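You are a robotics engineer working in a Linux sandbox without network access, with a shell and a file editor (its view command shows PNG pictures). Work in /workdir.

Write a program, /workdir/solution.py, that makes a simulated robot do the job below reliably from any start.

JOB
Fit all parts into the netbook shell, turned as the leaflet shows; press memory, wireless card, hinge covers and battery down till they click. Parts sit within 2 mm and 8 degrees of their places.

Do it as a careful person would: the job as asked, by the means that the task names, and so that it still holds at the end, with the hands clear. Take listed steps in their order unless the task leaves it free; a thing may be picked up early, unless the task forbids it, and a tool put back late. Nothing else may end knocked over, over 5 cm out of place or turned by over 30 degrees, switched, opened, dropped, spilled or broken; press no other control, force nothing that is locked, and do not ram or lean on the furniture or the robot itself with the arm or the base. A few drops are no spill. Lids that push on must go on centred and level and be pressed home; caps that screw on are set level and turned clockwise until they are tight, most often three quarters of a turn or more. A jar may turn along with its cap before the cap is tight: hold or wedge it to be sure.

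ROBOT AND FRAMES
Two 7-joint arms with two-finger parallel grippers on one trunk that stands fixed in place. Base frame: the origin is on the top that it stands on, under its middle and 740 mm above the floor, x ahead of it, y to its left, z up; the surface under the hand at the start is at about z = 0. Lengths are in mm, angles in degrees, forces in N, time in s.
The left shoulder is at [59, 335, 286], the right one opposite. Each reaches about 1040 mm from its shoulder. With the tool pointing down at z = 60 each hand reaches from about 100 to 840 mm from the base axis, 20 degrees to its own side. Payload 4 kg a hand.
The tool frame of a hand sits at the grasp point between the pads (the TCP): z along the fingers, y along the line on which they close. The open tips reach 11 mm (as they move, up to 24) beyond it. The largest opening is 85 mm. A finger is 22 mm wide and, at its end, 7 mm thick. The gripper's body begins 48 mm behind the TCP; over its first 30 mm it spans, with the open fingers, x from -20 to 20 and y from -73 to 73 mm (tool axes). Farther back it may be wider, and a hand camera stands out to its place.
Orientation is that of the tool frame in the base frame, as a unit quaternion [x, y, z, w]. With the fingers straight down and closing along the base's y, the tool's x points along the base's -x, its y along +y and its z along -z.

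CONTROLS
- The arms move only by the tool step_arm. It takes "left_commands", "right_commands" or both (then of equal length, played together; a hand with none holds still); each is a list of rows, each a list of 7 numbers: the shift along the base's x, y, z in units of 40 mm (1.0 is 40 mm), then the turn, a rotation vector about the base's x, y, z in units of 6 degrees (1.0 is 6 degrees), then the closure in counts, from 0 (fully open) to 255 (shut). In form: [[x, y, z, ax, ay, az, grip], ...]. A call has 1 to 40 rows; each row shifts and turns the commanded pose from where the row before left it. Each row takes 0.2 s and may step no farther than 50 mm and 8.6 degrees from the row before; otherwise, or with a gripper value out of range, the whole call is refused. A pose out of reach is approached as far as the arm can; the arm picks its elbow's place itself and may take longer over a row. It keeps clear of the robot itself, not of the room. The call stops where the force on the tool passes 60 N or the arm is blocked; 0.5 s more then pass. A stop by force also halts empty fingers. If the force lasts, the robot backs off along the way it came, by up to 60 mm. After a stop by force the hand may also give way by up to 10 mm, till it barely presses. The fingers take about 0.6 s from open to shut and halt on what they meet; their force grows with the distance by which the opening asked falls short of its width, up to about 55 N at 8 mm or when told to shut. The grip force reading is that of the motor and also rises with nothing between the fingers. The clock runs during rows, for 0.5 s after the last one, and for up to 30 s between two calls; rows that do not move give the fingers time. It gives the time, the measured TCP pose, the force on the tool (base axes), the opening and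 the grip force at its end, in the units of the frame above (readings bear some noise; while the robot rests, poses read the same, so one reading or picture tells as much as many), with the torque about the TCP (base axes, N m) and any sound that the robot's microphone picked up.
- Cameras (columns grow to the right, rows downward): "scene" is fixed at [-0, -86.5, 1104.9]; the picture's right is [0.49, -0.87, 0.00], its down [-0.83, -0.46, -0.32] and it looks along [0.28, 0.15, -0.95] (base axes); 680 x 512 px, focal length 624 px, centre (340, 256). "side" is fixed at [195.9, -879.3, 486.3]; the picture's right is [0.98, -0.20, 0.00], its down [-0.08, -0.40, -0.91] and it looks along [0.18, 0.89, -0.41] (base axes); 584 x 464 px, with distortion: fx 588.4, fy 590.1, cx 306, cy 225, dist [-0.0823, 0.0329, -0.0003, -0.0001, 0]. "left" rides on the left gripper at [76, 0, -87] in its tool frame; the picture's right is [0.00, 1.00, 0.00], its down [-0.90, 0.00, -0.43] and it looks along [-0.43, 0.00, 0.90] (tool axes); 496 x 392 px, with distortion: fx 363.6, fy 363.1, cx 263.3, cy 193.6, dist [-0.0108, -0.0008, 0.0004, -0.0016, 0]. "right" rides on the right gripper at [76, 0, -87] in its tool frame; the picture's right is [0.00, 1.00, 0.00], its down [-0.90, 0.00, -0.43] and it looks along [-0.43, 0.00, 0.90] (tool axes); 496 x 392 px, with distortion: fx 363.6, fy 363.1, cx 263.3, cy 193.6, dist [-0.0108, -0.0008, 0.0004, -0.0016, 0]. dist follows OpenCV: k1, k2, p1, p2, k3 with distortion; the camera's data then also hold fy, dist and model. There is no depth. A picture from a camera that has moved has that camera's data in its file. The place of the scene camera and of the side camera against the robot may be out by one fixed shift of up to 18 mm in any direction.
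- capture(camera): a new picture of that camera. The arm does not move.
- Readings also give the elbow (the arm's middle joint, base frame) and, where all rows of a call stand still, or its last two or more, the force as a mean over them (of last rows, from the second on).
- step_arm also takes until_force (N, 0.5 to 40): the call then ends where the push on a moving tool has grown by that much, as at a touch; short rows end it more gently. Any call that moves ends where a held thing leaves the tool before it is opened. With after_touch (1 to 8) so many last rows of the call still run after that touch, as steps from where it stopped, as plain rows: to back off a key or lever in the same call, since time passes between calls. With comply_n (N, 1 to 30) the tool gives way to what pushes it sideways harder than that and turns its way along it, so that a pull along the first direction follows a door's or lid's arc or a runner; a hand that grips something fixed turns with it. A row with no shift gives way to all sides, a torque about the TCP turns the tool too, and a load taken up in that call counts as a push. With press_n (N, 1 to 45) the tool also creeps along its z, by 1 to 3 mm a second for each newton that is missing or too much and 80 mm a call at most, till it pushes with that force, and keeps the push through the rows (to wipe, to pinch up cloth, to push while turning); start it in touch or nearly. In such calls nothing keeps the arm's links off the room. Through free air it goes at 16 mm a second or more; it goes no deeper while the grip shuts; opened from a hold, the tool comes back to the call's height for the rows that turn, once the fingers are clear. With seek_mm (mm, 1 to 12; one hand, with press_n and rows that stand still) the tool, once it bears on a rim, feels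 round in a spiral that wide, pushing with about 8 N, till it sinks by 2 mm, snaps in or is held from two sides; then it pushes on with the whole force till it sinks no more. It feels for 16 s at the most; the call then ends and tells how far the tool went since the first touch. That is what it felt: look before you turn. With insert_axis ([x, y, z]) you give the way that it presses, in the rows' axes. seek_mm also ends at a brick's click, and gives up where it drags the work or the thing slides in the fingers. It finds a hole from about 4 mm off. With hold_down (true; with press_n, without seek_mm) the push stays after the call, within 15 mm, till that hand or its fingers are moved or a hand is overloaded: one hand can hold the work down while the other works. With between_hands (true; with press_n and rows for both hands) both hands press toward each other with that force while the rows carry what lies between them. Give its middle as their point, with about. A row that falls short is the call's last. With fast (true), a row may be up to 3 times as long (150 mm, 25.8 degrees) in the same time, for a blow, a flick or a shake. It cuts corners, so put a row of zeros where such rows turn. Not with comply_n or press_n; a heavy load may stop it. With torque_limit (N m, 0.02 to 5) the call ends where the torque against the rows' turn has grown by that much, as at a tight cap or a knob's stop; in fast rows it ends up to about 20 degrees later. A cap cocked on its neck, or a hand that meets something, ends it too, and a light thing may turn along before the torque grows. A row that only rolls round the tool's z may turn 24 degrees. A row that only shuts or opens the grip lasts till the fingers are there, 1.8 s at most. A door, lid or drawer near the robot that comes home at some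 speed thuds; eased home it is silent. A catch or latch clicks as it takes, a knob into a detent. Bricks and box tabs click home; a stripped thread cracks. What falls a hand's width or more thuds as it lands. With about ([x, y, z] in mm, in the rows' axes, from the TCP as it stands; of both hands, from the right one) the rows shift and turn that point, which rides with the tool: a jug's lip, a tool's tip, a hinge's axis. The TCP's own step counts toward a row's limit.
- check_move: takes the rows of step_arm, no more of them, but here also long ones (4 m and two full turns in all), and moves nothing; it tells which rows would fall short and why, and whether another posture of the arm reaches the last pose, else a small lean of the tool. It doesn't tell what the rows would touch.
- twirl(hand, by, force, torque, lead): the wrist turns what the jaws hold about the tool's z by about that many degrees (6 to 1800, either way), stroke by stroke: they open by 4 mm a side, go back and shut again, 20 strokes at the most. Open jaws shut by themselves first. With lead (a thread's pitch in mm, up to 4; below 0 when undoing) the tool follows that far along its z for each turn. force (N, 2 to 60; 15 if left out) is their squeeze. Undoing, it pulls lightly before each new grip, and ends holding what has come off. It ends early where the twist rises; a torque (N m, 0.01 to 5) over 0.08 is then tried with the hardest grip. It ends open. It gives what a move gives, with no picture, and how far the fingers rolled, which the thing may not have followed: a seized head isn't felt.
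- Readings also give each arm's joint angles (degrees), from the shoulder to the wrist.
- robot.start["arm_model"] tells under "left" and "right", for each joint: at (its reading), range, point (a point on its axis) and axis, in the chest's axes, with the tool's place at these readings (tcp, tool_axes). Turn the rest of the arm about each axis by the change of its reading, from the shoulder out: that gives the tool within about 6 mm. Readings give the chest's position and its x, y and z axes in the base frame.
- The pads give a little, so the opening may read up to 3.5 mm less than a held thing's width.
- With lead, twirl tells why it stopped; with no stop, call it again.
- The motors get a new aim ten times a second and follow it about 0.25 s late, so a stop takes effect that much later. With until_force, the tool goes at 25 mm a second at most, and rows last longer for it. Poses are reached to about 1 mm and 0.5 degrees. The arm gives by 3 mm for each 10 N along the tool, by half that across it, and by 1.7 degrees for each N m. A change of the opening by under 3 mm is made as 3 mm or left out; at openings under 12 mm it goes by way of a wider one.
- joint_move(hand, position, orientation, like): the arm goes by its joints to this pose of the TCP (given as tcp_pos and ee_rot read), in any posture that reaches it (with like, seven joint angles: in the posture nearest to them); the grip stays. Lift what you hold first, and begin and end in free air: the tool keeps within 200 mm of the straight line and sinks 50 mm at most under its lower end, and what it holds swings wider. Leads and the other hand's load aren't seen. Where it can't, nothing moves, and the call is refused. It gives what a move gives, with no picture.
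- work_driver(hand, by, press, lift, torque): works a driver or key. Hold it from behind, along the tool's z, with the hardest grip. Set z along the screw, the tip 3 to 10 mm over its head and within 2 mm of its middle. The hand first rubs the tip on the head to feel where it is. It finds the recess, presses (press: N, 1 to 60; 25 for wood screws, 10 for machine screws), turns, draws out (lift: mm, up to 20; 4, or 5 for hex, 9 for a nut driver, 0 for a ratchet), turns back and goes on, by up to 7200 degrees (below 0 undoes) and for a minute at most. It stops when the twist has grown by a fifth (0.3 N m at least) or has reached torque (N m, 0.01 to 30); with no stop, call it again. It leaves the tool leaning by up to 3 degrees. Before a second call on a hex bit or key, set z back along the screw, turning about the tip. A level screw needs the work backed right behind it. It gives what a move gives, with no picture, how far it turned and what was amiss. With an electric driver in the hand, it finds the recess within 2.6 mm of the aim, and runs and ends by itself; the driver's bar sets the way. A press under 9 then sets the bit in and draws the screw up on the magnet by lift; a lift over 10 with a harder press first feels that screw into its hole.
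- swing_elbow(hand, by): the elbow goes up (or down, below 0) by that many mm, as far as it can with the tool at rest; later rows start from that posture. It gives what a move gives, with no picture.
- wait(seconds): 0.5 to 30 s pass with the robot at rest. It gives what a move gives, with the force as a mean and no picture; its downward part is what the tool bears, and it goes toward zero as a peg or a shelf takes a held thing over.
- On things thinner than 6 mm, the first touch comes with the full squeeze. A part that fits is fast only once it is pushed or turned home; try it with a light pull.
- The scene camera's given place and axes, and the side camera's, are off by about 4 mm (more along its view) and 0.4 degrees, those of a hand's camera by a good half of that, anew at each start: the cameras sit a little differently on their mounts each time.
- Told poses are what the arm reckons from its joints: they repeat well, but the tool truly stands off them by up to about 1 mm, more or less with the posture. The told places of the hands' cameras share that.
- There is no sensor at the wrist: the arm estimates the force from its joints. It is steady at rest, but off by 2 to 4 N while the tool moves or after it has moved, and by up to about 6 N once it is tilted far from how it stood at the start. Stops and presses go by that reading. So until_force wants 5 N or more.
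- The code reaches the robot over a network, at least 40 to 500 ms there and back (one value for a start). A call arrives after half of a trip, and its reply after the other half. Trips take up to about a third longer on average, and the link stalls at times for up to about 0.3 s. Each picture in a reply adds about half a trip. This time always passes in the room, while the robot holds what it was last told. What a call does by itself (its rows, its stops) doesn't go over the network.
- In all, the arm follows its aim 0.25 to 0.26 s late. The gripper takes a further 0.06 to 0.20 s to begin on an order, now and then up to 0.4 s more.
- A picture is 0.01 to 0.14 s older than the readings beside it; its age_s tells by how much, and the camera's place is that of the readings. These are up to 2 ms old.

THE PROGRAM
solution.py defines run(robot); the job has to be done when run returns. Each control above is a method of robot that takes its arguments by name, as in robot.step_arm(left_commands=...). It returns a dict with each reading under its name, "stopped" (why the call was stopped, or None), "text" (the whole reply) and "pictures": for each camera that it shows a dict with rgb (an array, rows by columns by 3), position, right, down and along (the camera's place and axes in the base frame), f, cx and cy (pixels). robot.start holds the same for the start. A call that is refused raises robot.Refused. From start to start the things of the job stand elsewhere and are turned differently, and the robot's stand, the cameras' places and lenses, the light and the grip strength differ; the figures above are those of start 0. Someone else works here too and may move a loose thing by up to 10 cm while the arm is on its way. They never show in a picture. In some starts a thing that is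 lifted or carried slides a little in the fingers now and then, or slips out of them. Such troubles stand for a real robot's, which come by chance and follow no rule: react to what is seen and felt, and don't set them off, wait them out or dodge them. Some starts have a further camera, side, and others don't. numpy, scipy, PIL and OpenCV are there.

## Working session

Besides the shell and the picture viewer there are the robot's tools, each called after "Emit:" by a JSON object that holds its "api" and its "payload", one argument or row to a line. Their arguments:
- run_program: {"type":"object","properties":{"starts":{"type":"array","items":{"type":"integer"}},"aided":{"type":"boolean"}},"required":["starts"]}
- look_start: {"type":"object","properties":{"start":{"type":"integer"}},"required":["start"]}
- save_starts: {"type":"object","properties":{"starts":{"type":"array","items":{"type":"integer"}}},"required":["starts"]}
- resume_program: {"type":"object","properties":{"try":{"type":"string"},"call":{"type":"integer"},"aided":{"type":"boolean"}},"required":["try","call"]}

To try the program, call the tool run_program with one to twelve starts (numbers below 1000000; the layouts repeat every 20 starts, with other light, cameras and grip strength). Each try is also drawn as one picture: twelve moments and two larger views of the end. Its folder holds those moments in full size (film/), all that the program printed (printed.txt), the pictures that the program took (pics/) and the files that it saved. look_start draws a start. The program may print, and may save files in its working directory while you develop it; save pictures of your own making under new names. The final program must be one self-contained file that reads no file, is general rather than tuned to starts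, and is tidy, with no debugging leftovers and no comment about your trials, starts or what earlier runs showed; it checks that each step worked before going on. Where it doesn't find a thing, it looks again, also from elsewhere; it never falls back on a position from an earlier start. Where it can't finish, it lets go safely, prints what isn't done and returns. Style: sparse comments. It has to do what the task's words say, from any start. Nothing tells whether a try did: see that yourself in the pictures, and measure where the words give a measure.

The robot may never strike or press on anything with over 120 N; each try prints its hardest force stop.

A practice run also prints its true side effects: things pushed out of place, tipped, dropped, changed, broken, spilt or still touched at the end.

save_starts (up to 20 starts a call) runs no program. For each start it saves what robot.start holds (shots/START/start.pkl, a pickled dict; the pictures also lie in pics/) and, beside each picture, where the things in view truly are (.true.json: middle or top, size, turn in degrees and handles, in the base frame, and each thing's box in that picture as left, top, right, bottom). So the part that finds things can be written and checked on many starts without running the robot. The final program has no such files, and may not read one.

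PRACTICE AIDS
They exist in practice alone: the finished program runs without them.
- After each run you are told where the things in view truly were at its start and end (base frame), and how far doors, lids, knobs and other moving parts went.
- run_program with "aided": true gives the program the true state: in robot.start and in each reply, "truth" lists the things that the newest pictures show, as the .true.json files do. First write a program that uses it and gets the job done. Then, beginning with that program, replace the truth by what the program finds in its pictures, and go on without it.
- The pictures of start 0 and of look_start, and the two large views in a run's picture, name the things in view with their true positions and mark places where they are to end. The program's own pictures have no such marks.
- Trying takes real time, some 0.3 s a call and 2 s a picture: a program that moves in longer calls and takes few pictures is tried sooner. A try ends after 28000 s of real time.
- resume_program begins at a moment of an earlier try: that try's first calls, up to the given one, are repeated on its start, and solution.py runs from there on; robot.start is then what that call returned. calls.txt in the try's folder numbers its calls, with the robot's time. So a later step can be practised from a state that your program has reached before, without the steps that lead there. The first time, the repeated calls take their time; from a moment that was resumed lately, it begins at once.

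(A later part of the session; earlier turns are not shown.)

View /workdir/v/a.png

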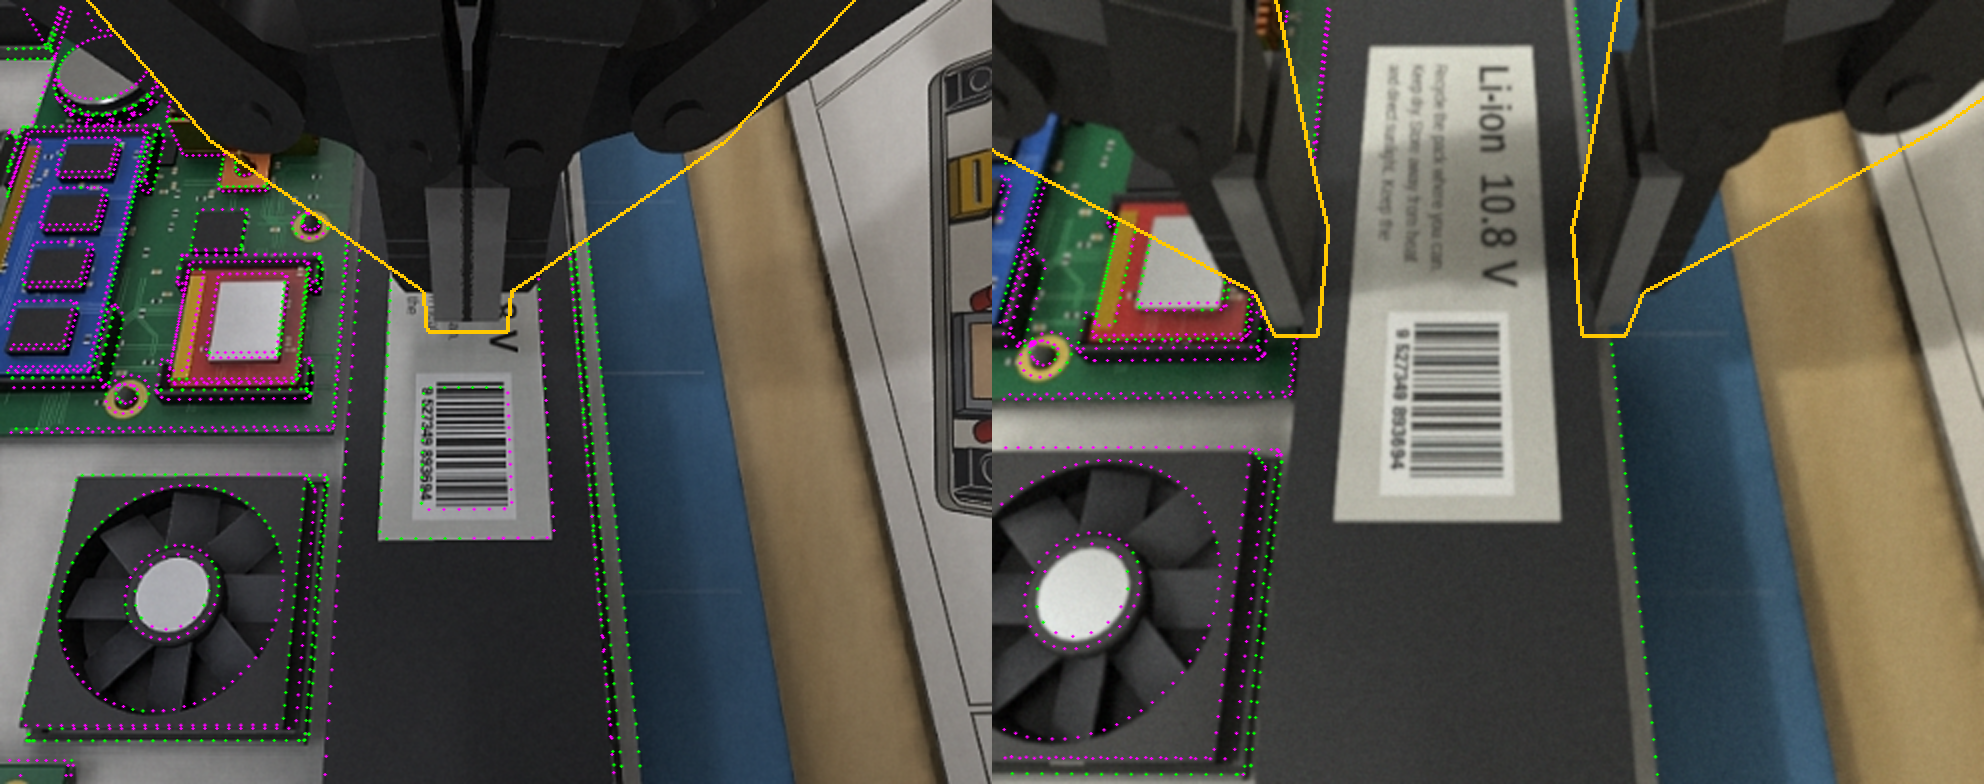

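```bash
cd /workdir && ls && wc -l src/*.py
```

```text
X18.pkl
__pycache__
at.py
body.py
body_close.py
body_survey.py
body_thin.py
brief.py
cal.pkl
col.npy
coln.npy
dev.py
e1.py
e2.py
ed.py
ev.py
ex.py
fake.py
fin.py
gains.pkl
geo.py
ih.py
k1.py
k2.py
k3.py
kin.py
lg.py
m2.py
m20.py
m21.py
m22.py
m23.py
m24.py
m3.py
m4.py
m5.py
m6.py
m7.py
m_shell.py
mk.sh
mounts.pkl
old
ov.py
par_shell.pkl
par_shell2.pkl
pics
runs
rv.py
s1.py
s10.py
s11.py
s2.py
s3.py
s4.py
s5.py
s6.py
s7.py
s8.py
s9.py
sf.py
shots
sl.py
solution.py
spy.py
src
st.py
st2.py
start0
sv.py
t1.py
t10.py
t11.py
t12.py
t13.py
t14.py
t2.py
t20.py
t21.py
t3.py
t3d.py
t4.py
t5.py
t6.py
t7.py
t8.py
t9.py
untaken.py
v
   230 src/a_base.py
    46 src/b_stuff.py
   225 src/c_models.py
   234 src/d_view.py
   141 src/f_bench.py
   412 src/g_arm.py
   220 src/h_plan.py
    94 src/i_find.py
   230 src/i_search.py
   202 src/j_scout.py
   353 src/k_job.py
  2387 total
```

```bash
cd /workdir && cat src/k_job.py
```

```text
# ---------------------------------------------------------------- the job

class Job(Scout):
    def put(self, thing, pose):
        """Notes a new pose, for thing and for all that is seated on it."""
        change = pose @ inv(thing.pose)
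        thing.pose = pose
        for other in self.bench.things:
            if other.seat and other.seat.on.thing is thing:
                self.put(other, change @ other.pose)

    def track(self, seat, views):
        """Refits the shell, and what bears seat; tells whether the shell is about where it was."""
        shell = self.shell.thing
        level = flat(*shell.pose[:2, 3], self.bench.table + MAT_THICKNESS, yaw_of(shell.pose))
        built = [shell] + [other.thing for other in self.seats if other.thing]
        model, screens = Assembly(built), self.bench.screens(SHELL, level, built)
        fit = fit_edges(model, likeliest(model, level, views, screens), views, (2, 1), (1, 1, 0.6, 0.15, 0.15, 0.5), screens)
        note('shell', fit, shell.pose)
        if fit.score < 0.33:
            return False
        self.put(shell, fit.pose)
        if seat.on and seat.on.on:
            base = seat.on.thing
            slack = 0.5, 0.5, 0.15, 0.1, 0.1, 25 / base.kind.model.radius
            fit = self.refit(base, views, (2, 1), slack, prior=seat.on.nearest(base.pose))
            note('base', fit, seat.on.nearest(base.pose))
            self.put(base, fit.pose)
        return True

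    def find_shell_again(self, hand):
        shell = self.shell.thing
        for pose in (shell.pose, shell.pose @ flat(0, -100)):
            tag('shell again')
            view = hand.glance(pose[:3, 3], 420, side=UP)
            if view and not self.track(self.shell, [view]):
                guess = guess_shell(self.bench, [view])
                guess = guess @ flat(0, 0, 0, 180 * (guess[:2, 0] @ pose[:2, 0] < 0))
                self.put(shell, self.refit(shell, [view], (8, 5, 3), (8, 8, 0.6, 0.1, 0.1, 4), guess).pose)
            if view and self.track(self.shell, [view]):
                return
        raise Stuck('the shell is no longer to be seen')

    def reach_for(self, thing, plan, views):
        """Brings the open fingers over thing, having looked at it with their own camera; tells whether the arm could."""
        hand = self.use(plan.hand)
        tag('own view')
        for _ in range(2 - sum(view.side == hand.side for view in views)):
            views += filter(None, [hand.glance(thing.middle, thing.range, [view for view in views if view.side == hand.side])])
        hand.open_to(plan.width + 2 * plan.spare)
        tool = thing.pose @ plan.grasp
        stops = [backed(tool, 15), tool, raised(tool, 30)]
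        return hand.travel(hand.lifted(backed(tool, 30), thing.middle[2] + 22)) and hand.foresees(stops) and hand.can(stops)

    def take(self, thing, plan, views):
        """Grips thing and lifts it; tells whether it is held."""
        hand = plan.hand
        tag('pregrasp')
        view, before = hand.look(), thing.middle
        own = [other for other in views if other.side == hand.side] + [view]
        if min(self.touch_up(thing, pictures) for pictures in (own, [view])) < 0.3 or norm(thing.middle - before) > 4:
            return False
        tool = thing.pose @ plan.grasp
        near = backed(tool, max(0.0, tip_reach(plan.width) - apply(inv(tool), thing.kind.model.corners)[:, 2].min()) + 3)
        near = max(near, backed(tool, 14), key=lambda T: T[:3, 3] @ tool[:3, 2])
        hand.approach(near, tool[:3, 2])
        for share in (1.0, 0.6):
            if norm((inv(near) @ hand.pose)[:2, 3]) > 0.6:
                hand.home_in(near, share)
        short = hand.feel(tool, tool[:3, 2], 8)
        note('at grasp', twist_between(tool, hand.pose))
        if short < 2:
            hand.jaws(plan.width - (2 if thing.kind is BUFFER else 8))
        if hand.squeeze < 4 or not -5 < hand.width - plan.width < 1.5:
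            hand.jaws(plan.width + 2 * plan.spare)
            hand.move(backed(hand.goal, 30), step=15)
            return False
        hold, pinch = inv(hand.pose) @ thing.pose, apply(plan.grasp, UP * tip_reach(plan.width))
        squared = turn_onto(hold[:3, :3] @ plan.grasp[:3, 1], [0, 1, 0]) @ hold[:3, :3]
        hand.hold = hand.grasped = frame(squared, apply(hold, pinch) * [1, 0, 1] - squared @ pinch)
        hand.held, hand.part_width, hand.grip_width = thing, plan.width, hand.width
        if self.bench.gap_under(thing.kind, thing.pose) > 3 or tilt_of(thing.pose) > 3:
            self.bench.uneven[self.bench.cells(thing.cloud())] = True
        hand.move(raised(hand.goal, 6), hand.lifted(raised(hand.goal, 20)), step=12)
        return True

    def in_hand(self, hand):
        """Refits the held thing's pose in the fingers, allowing for a slide if it fits badly; returns the picture."""
        thing, view = hand.held, hand.look()
        tips = frame(None, UP * tip_reach(hand.part_width))
        usual = view.tool @ hand.grasped

        def fitted(start, slack):
            return self.refit(thing, [view], (4, 2, 1), stiffness_in(hand.grasped, tips[:3, 3], slack), view.tool @ start, usual)

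        fit = fitted(hand.hold, (0.8, 0.3, 0.4, 0.4, thing.kind.model.radius / 30, 0.7))
        slid = max((fitted(nudged(tips, [0, 0, z, 0, pitch, 0]) @ inv(tips) @ hand.grasped, (1, 0.3, 5, 0.4, 8, 0.7))
                    for z, pitch in ((0, 0), (3.5, 0), (7, 0), (-3.5, 0), (2, 15), (2, -15))), key=lambda other: other.score)
        note('in hand', fit, usual)
        note('   free', slid, usual)
        astray = norm((fit.pose - usual)[:3] @ np.r_[thing.kind.model.middle, 1]) > 1.2
        if slid.count > 0.7 * fit.count and slid.score > (fit.score - 0.02 if astray else 1.4 * fit.score + 0.05):
            note('   slid', slid, usual)
            fit, hand.grasped = slid, inv(view.tool) @ slid.pose
        thing.pose, hand.hold = fit.pose, inv(view.tool) @ fit.pose
        return view

    def let_go(self, hand):
        thing, hand.held = hand.held, None
        thing.pose = hand.pose @ hand.hold
        hand.move(frame(hand.goal[:3, :3], [*hand.goal[:2, 3], max(hand.goal[2, 3], hand.pose[2, 3] - 0.5)]), rest=0)
        hand.jaws(hand.part_width + 2 * RELEASE)
        away = backed(hand.goal, 14)
        hand.move(away, hand.lifted(away), step=12)

    def set_down(self, hand, target):
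        """Tells whether it could set the held thing down like this."""
        if not hand.travel(hand.lifted(target @ inv(hand.hold))):
            return False
        tag('set down')
        self.in_hand(hand)
        end = target @ inv(hand.hold)
        hand.approach(raised(end, 6), -UP)
        hand.feel(raised(end, -1.5), -UP, 7)
        self.let_go(hand)
        return True

    def put_aside(self, hand, origin=None):
        """Sets the held thing down where it came from, or else in a free spot, or else right where it is."""
        bench, thing = self.bench, hand.held
        hand.move(hand.lifted(hand.goal), step=12)
        if origin is not None and norm((origin - self.shell.thing.pose)[:2, 3]) > 150 and self.set_down(hand, origin):
            return
        spots = free_spots(bench, bench.heights(thing), self.hands, hand, thing, self.shell.thing.middle)
        for (_, spot), yaw in itertools.product(spots, (0, 60, -60)):
            if self.set_down(hand, lying(thing.kind, rz(yaw) @ (hand.goal @ hand.hold)[:3, :3], spot)):
                return
        hand.feel(raised(hand.pose, -CRUISE - 3), -UP, 7)
        self.let_go(hand)

    def align(self, hand, plan):
        """Brings the held part just above its seat, by sight; returns the tool's pose with the part in the seat."""
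        seat, corners = plan.seat, hand.held.kind.model.corners
        hover = seat.rim + 1.5
        end = seat.nearest(plan.target) @ inv(hand.hold)
        hand.approach(raised(end, hover), -UP)
        for k in range(7):
            tag('hover')
            self.track(seat, [self.in_hand(hand)])
            place = seat.nearest(plan.target)
            end, off = place @ inv(hand.hold), apply(hand.pose @ hand.hold, corners) - apply(raised(place, hover), corners)
            note('off', off.mean(0), np.abs(off).max(0))
            if np.linalg.norm(off[:, :2], axis=1).max() < 0.35 + 0.06 * k:
                break
            hand.home_in(raised(end, hover), 0.6 if k and norm(off.mean(0)) < 1.2 else 1.0)
        return end

    def insert(self, hand, plan):
        """Lowers the held part into its seat and lets go; tells whether it went in."""
        seat = plan.seat
        for _ in range(2):
            if not hand.travel(hand.lifted(seat.nearest(plan.target) @ inv(hand.hold))):
                return False
            tag('carry')
            if self.track(seat, [self.in_hand(hand)]):
                break
            self.find_shell_again(hand)
        allowed = max(plan.drop + 1.6, seat.rim - 6)
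        hand.heard = ''
        for attempt in range(3):
            end = self.align(hand, plan)
            short = hand.feel(raised(end, plan.drop - 1), -UP, 9) + plan.drop - 1
            note('down', short, (hand.pose - end)[:3, 3], hand.force)
            if short > allowed and attempt:
                hand.seek(9)
                short = hand.pose[2, 3] - end[2, 3]
                note('sought', short, (hand.pose - end)[:3, 3], hand.force)
            if short < allowed:
                seat.clicked = 'snap' in hand.heard
                self.let_go(hand)
                return True
            hand.move(raised(hand.goal, seat.rim + 6 - short), step=6)
        return False

    def sits(self, seat, views):
        """Whether these pictures show the seat's part in it."""
        thing = seat.thing
        place = seat.nearest(thing.pose)
        fit = self.refit(thing, views, (4, 2, 1), (2, 2, 2, 3, 3, 3), place)
        good = fit.score > 0.33 and seat.takes(fit.pose)
        note(('sits ' if good else 'SITS NOT ') + thing.kind.name, fit, place)
        self.put(thing, place if good else fit.pose)
        return good

    def check(self, seat):
        """Looks closely at a seated part, and counts it as loose again if it isn't in its place."""
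        tag('check ' + seat.kind.name)
        views = []
        for _ in range(2):
            views += self.views_of(seat.thing.middle, seat.thing.range, 2)
            if not self.track(seat, views):
                self.find_shell_again(min(self.hands, key=lambda hand: hand.parked))
                views = []
            elif self.sits(seat, views):
                return
        self.vacate(seat)

    def vacate(self, seat):
        for other in self.seats:
            if other.on is seat and other.thing:
                self.vacate(other)
        seat.thing.seat, seat.thing, seat.clicked = None, None, False

    def plan_for(self, thing, seat, penalties):
        """A plan for thing, or else for a neighbour that is in its way, with the thing that it is for."""
        bench = self.bench
        near = np.linalg.norm(bench.grid - thing.middle[:2], axis=-1) < thing.kind.model.radius + 40
        for doubted in (False, near & (bench.hull < bench.table + 30)):
            bench.hull = np.where(doubted, bench.table, bench.hull)
            planner = Planner(bench, self.hands, thing, penalties)
            plan = planner.straight(seat) or planner.detour(seat)
            if plan:
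                return thing, plan
        for other in sorted(bench.loose(), key=lambda other: norm(other.middle - thing.middle) - other.kind.model.radius)[1:3]:
            plan = Planner(bench, self.hands, other, penalties).detour(seat)
            if plan:
                return other, plan
        return thing, None

    def handle(self, thing, seat, views, penalties):
        """Takes thing to its seat, or a step nearer to it."""
        for _ in range(8):
            taken, plan = self.plan_for(thing, seat, penalties)
            note('PLAN', taken.kind.name, plan and (plan.hand.side, plan.family, round(plan.cost, 1), plan.width, plan.spare, round(plan.drop, 1), 'seat' if plan.seat else plan.target[:3, 3], plan.grasp[:3, 3], round(lean_of(taken.pose @ plan.grasp)), round(lean_of(plan.target @ plan.grasp))))
            if not plan:
                return
            if taken is not thing:
                views = self.inspect(taken)
            if views and self.reach_for(taken, plan, views):
                break
            note('BARRED')
            penalties[plan.hand, plan.family] += 10
            penalties[plan.hand] += 1
        else:
            return
        hand, origin = plan.hand, taken.pose
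        try:
            if not self.take(taken, plan, views):
                note('NOT TAKEN')
            elif not (self.insert(hand, plan) if plan.seat else self.set_down(hand, plan.target)):
                note('PUT ASIDE')
                penalties[hand, plan.family] += 3
                self.put_aside(hand, origin)
            elif plan.seat:
                seat.thing, thing.seat = thing, seat
                self.check(seat)
        except Slipped:
            note('SLIPPED')
            self.let_go(hand)
            spot = taken.middle
            spot[2] = min(self.bench.heights(taken)[self.bench.cells(spot)], spot[2])
            taken.pose = lying(taken.kind, taken.pose[:3, :3], spot)
        penalties[hand, plan.family] += 1

    def fill(self, seat):
        goal, penalties, searches = seat.poses()[0][:3, 3], collections.Counter(), 0
        note('==== FILL', seat.kind.name)
        for _ in range(9):
            parts = [thing for thing in self.bench.loose() if thing.kind is seat.kind]
            if seat.thing or (not parts and searches == 2):
                return
            if not parts:
                searches += 1
                self.search(seat.kind)
                continue
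            thing = min(parts, key=lambda part: norm(part.middle - goal))
            views = self.inspect(thing, goal)
            if views and thing.kind is seat.kind:
                if norm(thing.pose[:3, 3] - goal) < 25 and self.track(seat, views) and seat.takes(thing.pose):
                    seat.thing, thing.seat = thing, seat
                    self.put(thing, seat.nearest(thing.pose))
                else:
                    self.handle(thing, seat, views, penalties)

    def press(self, seat, along):
        """Presses a seated part down with shut fingers until it clicks; along is where, as a share of its length."""
        thing, model = seat.thing, seat.kind.model
        note('==== PRESS', seat.kind.name)

        def tool(yaw):
            # The wireless card lies at the edge of the board's supports, so it is pressed a little toward them.
            spot = apply(thing.pose, [along * model.size[0], 0, model.high[2]] - np.array([2, 2, 0]) * (seat.kind is WIRELESS))
            return frame(tool_turn(yaw_of(thing.pose) + yaw), spot + UP * tip_reach(0))

        def effort(option):
            hand, T = option[0], tool(option[1])
            return hand.strain(T) + 2 * hand.parked + abs(hand.posture(T).winding - hand.posture(hand.goal).winding) / 120

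        for hand, yaw in sorted(itertools.product(self.hands, (0, 90, 180, 270)), key=effort):
            self.use(hand).open_to(0)
            tag('press')
            if hand.travel(hand.lifted(tool(yaw))) and self.track(seat, [hand.look()]):
                break
        else:
            return
        hand.approach(raised(tool(yaw), 1), -UP)
        hand.heard, rest = '', hand.force[2]
        for _ in range(12):
            free = hand.move(raised(hand.goal, -2), rest=2)
            note('press', (hand.pose - tool(yaw))[:3, 3], hand.force)
            seat.clicked = 'snap' in hand.heard
            if seat.clicked or not free or abs(hand.force[2] - rest) > 46 or hand.pose[2, 3] < tool(yaw)[2, 3] - 5:
                break
        above = shifted(hand.goal, UP * (hand.pose[2, 3] + 6 - hand.goal[2, 3]))
        hand.move(above, hand.lifted(above), step=12)

    def review(self):
        """Looks at the whole shell once more, and more closely at each part that seems amiss."""
        tag('review')
        views = self.views_of(self.shell.thing.middle, 270, 4)
        self.track(self.shell, views)
        for seat in self.seats:
            if seat.thing and not self.sits(seat, views):
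                self.check(seat)

    def undone(self):
        return ([f'{seat.kind.name} not fitted' for seat in self.seats if not seat.thing]
                + [f'{seat.kind.name} not clicked' for seat in self.seats
                   if seat.thing and seat.kind in CLICKING and not seat.clicked])

    def work(self):
        self.survey()
        for _ in range(3):
            for seat in self.seats:
                if not seat.thing and seat.on.thing:
                    self.fill(seat)
            for kind, seat, along in itertools.product(CLICKING, self.seats, (0, -0.2, 0.2)):
                if seat.kind is kind and seat.thing and not seat.clicked:
                    self.press(seat, along)
            self.review()
            if not self.undone():
                return

    def withdraw(self):
        for hand in sorted(self.hands, key=lambda hand: not hand.held):
            try:
                if hand.held:
                    self.put_aside(hand)
            except Slipped:
                self.let_go(hand)
            hand.park()
```

```bash
cd /workdir && cat src/j_scout.py
```

```text
# ---------------------------------------------------------------- looking round

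class Stuck(Exception):
    """The job can't go on."""


class Scout:
    """Finds out, with the cameras of both hands, where everything is."""

    def __init__(self, robot):
        self.hands = [Hand(robot, side) for side in ('left', 'right')]
        self.bench = Bench([(hand.shoulder, 47, 700) for hand in self.hands] + STAND_POSTS)
        for hand, other in zip(self.hands, self.hands[::-1]):
            hand.bench, hand.other = self.bench, other
        self.shell = Seat(SHELL, None, 0, 0, 0, 0)
        self.seats = leaflet_seats(self.shell)

    def use(self, hand):
        hand.other.park()
        return hand

    def glance(self, point, distance, seen=(), side=None, goal=None):
        """A picture of point by the hand that has it easiest, and would go on to goal most easily."""
        efforts = {}
        for hand in self.hands:
            spans = [norm(p + UP * hand.wrist - hand.shoulder) for p in (point, goal) if p is not None]
            efforts[hand] = (next(hand.viewpoints(point, distance, seen, side), [math.inf])[0] + 2 * hand.parked
                             + sum(max(0, span - 640) + max(0, 340 - span) for span in spans) / 30)
        for hand in sorted(self.hands, key=efforts.get):
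            view = self.use(hand).glance(point, distance, seen, side) if efforts[hand] < math.inf else None
            if view:
                return view
        return None

    def find_shell(self):
        views = []
        for inward in (20, 70, -30, 110):
            tag('first')
            views += filter(None, [hand.peek(inward) for hand in self.hands])
            fit = fit_shell(guess_shell(self.bench, views), views)
            note('guess', fit.score, fit.pose[:3, 3], yaw_of(fit.pose))
            if fit.score > 0.3:
                self.bench.place_wall(fit.pose)
                tag('over')
                view = self.glance(fit.pose[:3, 3], 420, side=UP)
                if view:
                    views.append(view)
                    fit = fit_shell(guess_shell(self.bench, [view]), [view])
                    note('over', fit.score, fit.pose[:3, 3], yaw_of(fit.pose))
                    if fit.score > 0.42:
                        return fit.pose, views
        raise Stuck('the shell is not to be seen')

    def sweep(self, columns=(-330, -110, 110, 330), rows=(-250, -60, 120), distance=420):
        """Pictures from above of a grid of places round the shell."""
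        places = apply(self.shell.thing.pose, [[x, y, 0] for x in columns for y in rows])
        views = []
        tag('survey')
        for hand in sorted(self.hands, key=lambda hand: hand.parked):
            own = [p for p in places if hand is min(self.hands, key=lambda arm: abs(norm((p - arm.shoulder)[:2]) - 400))]
            while own:
                own.sort(key=lambda p: -norm(p - hand.pose[:3, 3]))
                views.append(self.use(hand).glance(own.pop(), distance, side=UP))
        return [view for view in views if view]

    def adjust(self, views):
        """Brings the pictures in line with what is known of their cameras by now."""
        for hand in self.hands:
            own = [view for view in views if view.side == hand.side]
            hand.gain = white_balance(own)
            for view in own:
                view.adjust(hand.mount, hand.gain)

    def chart(self, views):
        bench = self.bench
        ramp = leaflet_ramp(bench, views, self.shell.thing.pose)
        bench.hull = np.maximum(bench.barred, np.where(ramp > 0, ramp, carved(bench, views, worktops=ramp.any())))

    def chart_near(self, thing, views):
        """Renews the map of low unknown things round thing."""
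        bench, ground = self.bench, self.bench.ground(self.bench.grid)
        near = np.linalg.norm(bench.grid - thing.middle[:2], axis=-1) < thing.kind.model.radius + 40
        near &= ndimage.maximum_filter(bench.hull, 5) < bench.table + 45
        near &= sum(view.open.take(view.find(np.dstack([bench.grid, ground]))) for view in views) >= 2
        bench.hull = np.where(near, np.minimum(carved(bench, views, 300), ground + 20), bench.hull)

    def survey(self):
        bench = self.bench
        pose, views = self.find_shell()
        shell = self.shell.thing = Thing(SHELL, pose)
        bench.things = [shell]
        views += self.sweep()
        self.adjust(views)
        mat = Thing(MAT, find_mat(bench, views, pose))
        bench.things.append(mat)
        self.chart(views)
        for hand in sorted(self.hands, key=lambda hand: hand.parked):
            seen = []
            tag('calib')
            for _ in range(4):
                seen += filter(None, [self.use(hand).glance(shell.middle, 290, seen)])
            if seen:
                hand.mount, shell.pose = calibrate(seen, shell.pose)
            views += seen
        bench.table = shell.pose[2, 3] - MAT_THICKNESS
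        self.adjust(views)
        mat.pose = find_mat(bench, views, shell.pose)
        detect(bench, [seat.kind for seat in self.seats] + [STRIP, STRIP, PAD], views)
        self.chart(views)

    def missing(self):
        """The kinds of the parts that are neither seated nor known to lie anywhere."""
        wanted = collections.Counter(seat.kind for seat in self.seats if not seat.thing)
        return list((wanted - collections.Counter(thing.kind for thing in self.bench.loose())).elements())

    def views_of(self, point, distance, count, goal=None):
        views = []
        for _ in range(count):
            views += filter(None, [self.glance(point, distance, views, goal=goal)])
        return views

    def refit(self, thing, views, spreads, slack, pose=None, prior=None):
        pose = thing.pose if pose is None else pose
        screens = self.bench.screens(thing.kind, pose, [thing], [thing.seat.on.thing] if thing.seat else [])
        return fit_edges(thing.kind.model, pose, views, spreads, slack, screens, prior)

    def touch_up(self, thing, views):
        """Refits a loose thing that is about where it is thought to be, keeping its tilt; returns the score."""
        fit = self.refit(thing, views, (3, 1.5, 1), stiffness_in(thing.pose, thing.middle, (1.2, 1.2, 1, 0.2, 0.2, 2)))
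        note('touch up ' + thing.kind.name, fit, thing.pose)
        if fit.score > 0.35:
            thing.pose = fit.pose
        return fit.score

    def study(self, thing, views):
        """The best account of a loose thing in these pictures, be it as another part of the same colour."""
        bench = self.bench
        bench.things.remove(thing)
        for view in views:
            view.account(bench.things)
        found = sightings(bench, thing.kind, thing.middle, 4, views, 10, [thing.pose])[:1]
        if found[0].quality < 1.1:
            for kind in dict.fromkeys(seat.kind for seat in self.seats if not seat.thing):
                if kind is not thing.kind and kind.stuff == thing.kind.stuff:
                    found += [rival for rival in sightings(bench, kind, thing.middle, 5, views, 10)[:1] if rival.quality > 0.9]
        bench.things.append(thing)
        return max(found, key=lambda sighting: sighting.merit)

    def orient(self, thing, views):
        """Looks at a block's sides until its signs show which way up it is."""
        kind, least = thing.kind, thing.kind.signs[0].least
        poses = [thing.pose @ T for T in kind.twins()]
        sides = [(T, T[:3, :3] @ sign.normal) for T in poses for sign in kind.signs]
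        for T, side in sorted(sides, key=lambda pair: -pair[1][2])[:4]:
            plain = all((contrast(kind, pose, views) or 0) < least for pose in poses)
            if plain and side[2] > -0.45 and contrast(kind, T, views) is None:
                views += filter(None, [self.glance(thing.middle, thing.range, side=side)])
        contrasts = [contrast(kind, T, views) for T in poses]
        note('signs', contrasts)
        scores = [least - 0.01 * (1 - T[2, 2]) if value is None else value for T, value in zip(poses, contrasts)]
        thing.pose = poses[np.argmax(scores)]
        self.touch_up(thing, views)

    def inspect(self, thing, goal=None):
        """Looks at a loose thing from close by and returns the pictures; if it is gone, looks round for it instead."""
        bench = self.bench
        tag('inspect ' + thing.kind.name)
        views = self.views_of(thing.middle, thing.range, 3, goal)
        best = self.study(thing, views) if views else None
        note('study', thing.kind.name, len(views), best and (best.kind.name, best.middle, round(tilt_of(best.pose)), 'c%.2f e%.2f q%.2f' % (best.colours, best.edges, best.quality)))
        if not best or (best.quality < 0.75 and best.edges < 0.55):
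            bench.things.remove(thing)
            bench.mistaken.append((thing.kind, thing.middle))
            tag('near')
            detect(bench, self.missing(), self.views_of(thing.middle, 320, 3))
            return []
        thing.kind, thing.pose, thing.studied = best.kind, best.pose, True
        if thing.kind.signs:
            self.orient(thing, views)
        for other in bench.loose():
            if other is not thing and norm(other.middle - thing.middle) < other.kind.model.radius + thing.kind.model.radius + 25:
                self.touch_up(other, views)
        self.chart_near(thing, views)
        return views

    def search(self, kind):
        """Looks for a part that is missing: among its look-alikes, then everywhere, then everywhere more closely."""
        bench = self.bench
        note('SEARCH', kind.name)
        for thing in bench.loose():
            if kind in self.missing() and thing.kind.stuff == kind.stuff and not thing.studied:
                self.inspect(thing)
        for grid in ((), (range(-400, 401, 160), (-320, -170, -20, 130), 280)):
            if kind in self.missing():
                views = self.sweep(*grid)
                detect(bench, self.missing(), views)
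                if kind in self.missing():
                    for thing in bench.loose():
                        bench.things.remove(thing)
                    detect(bench, self.missing(), views)
```

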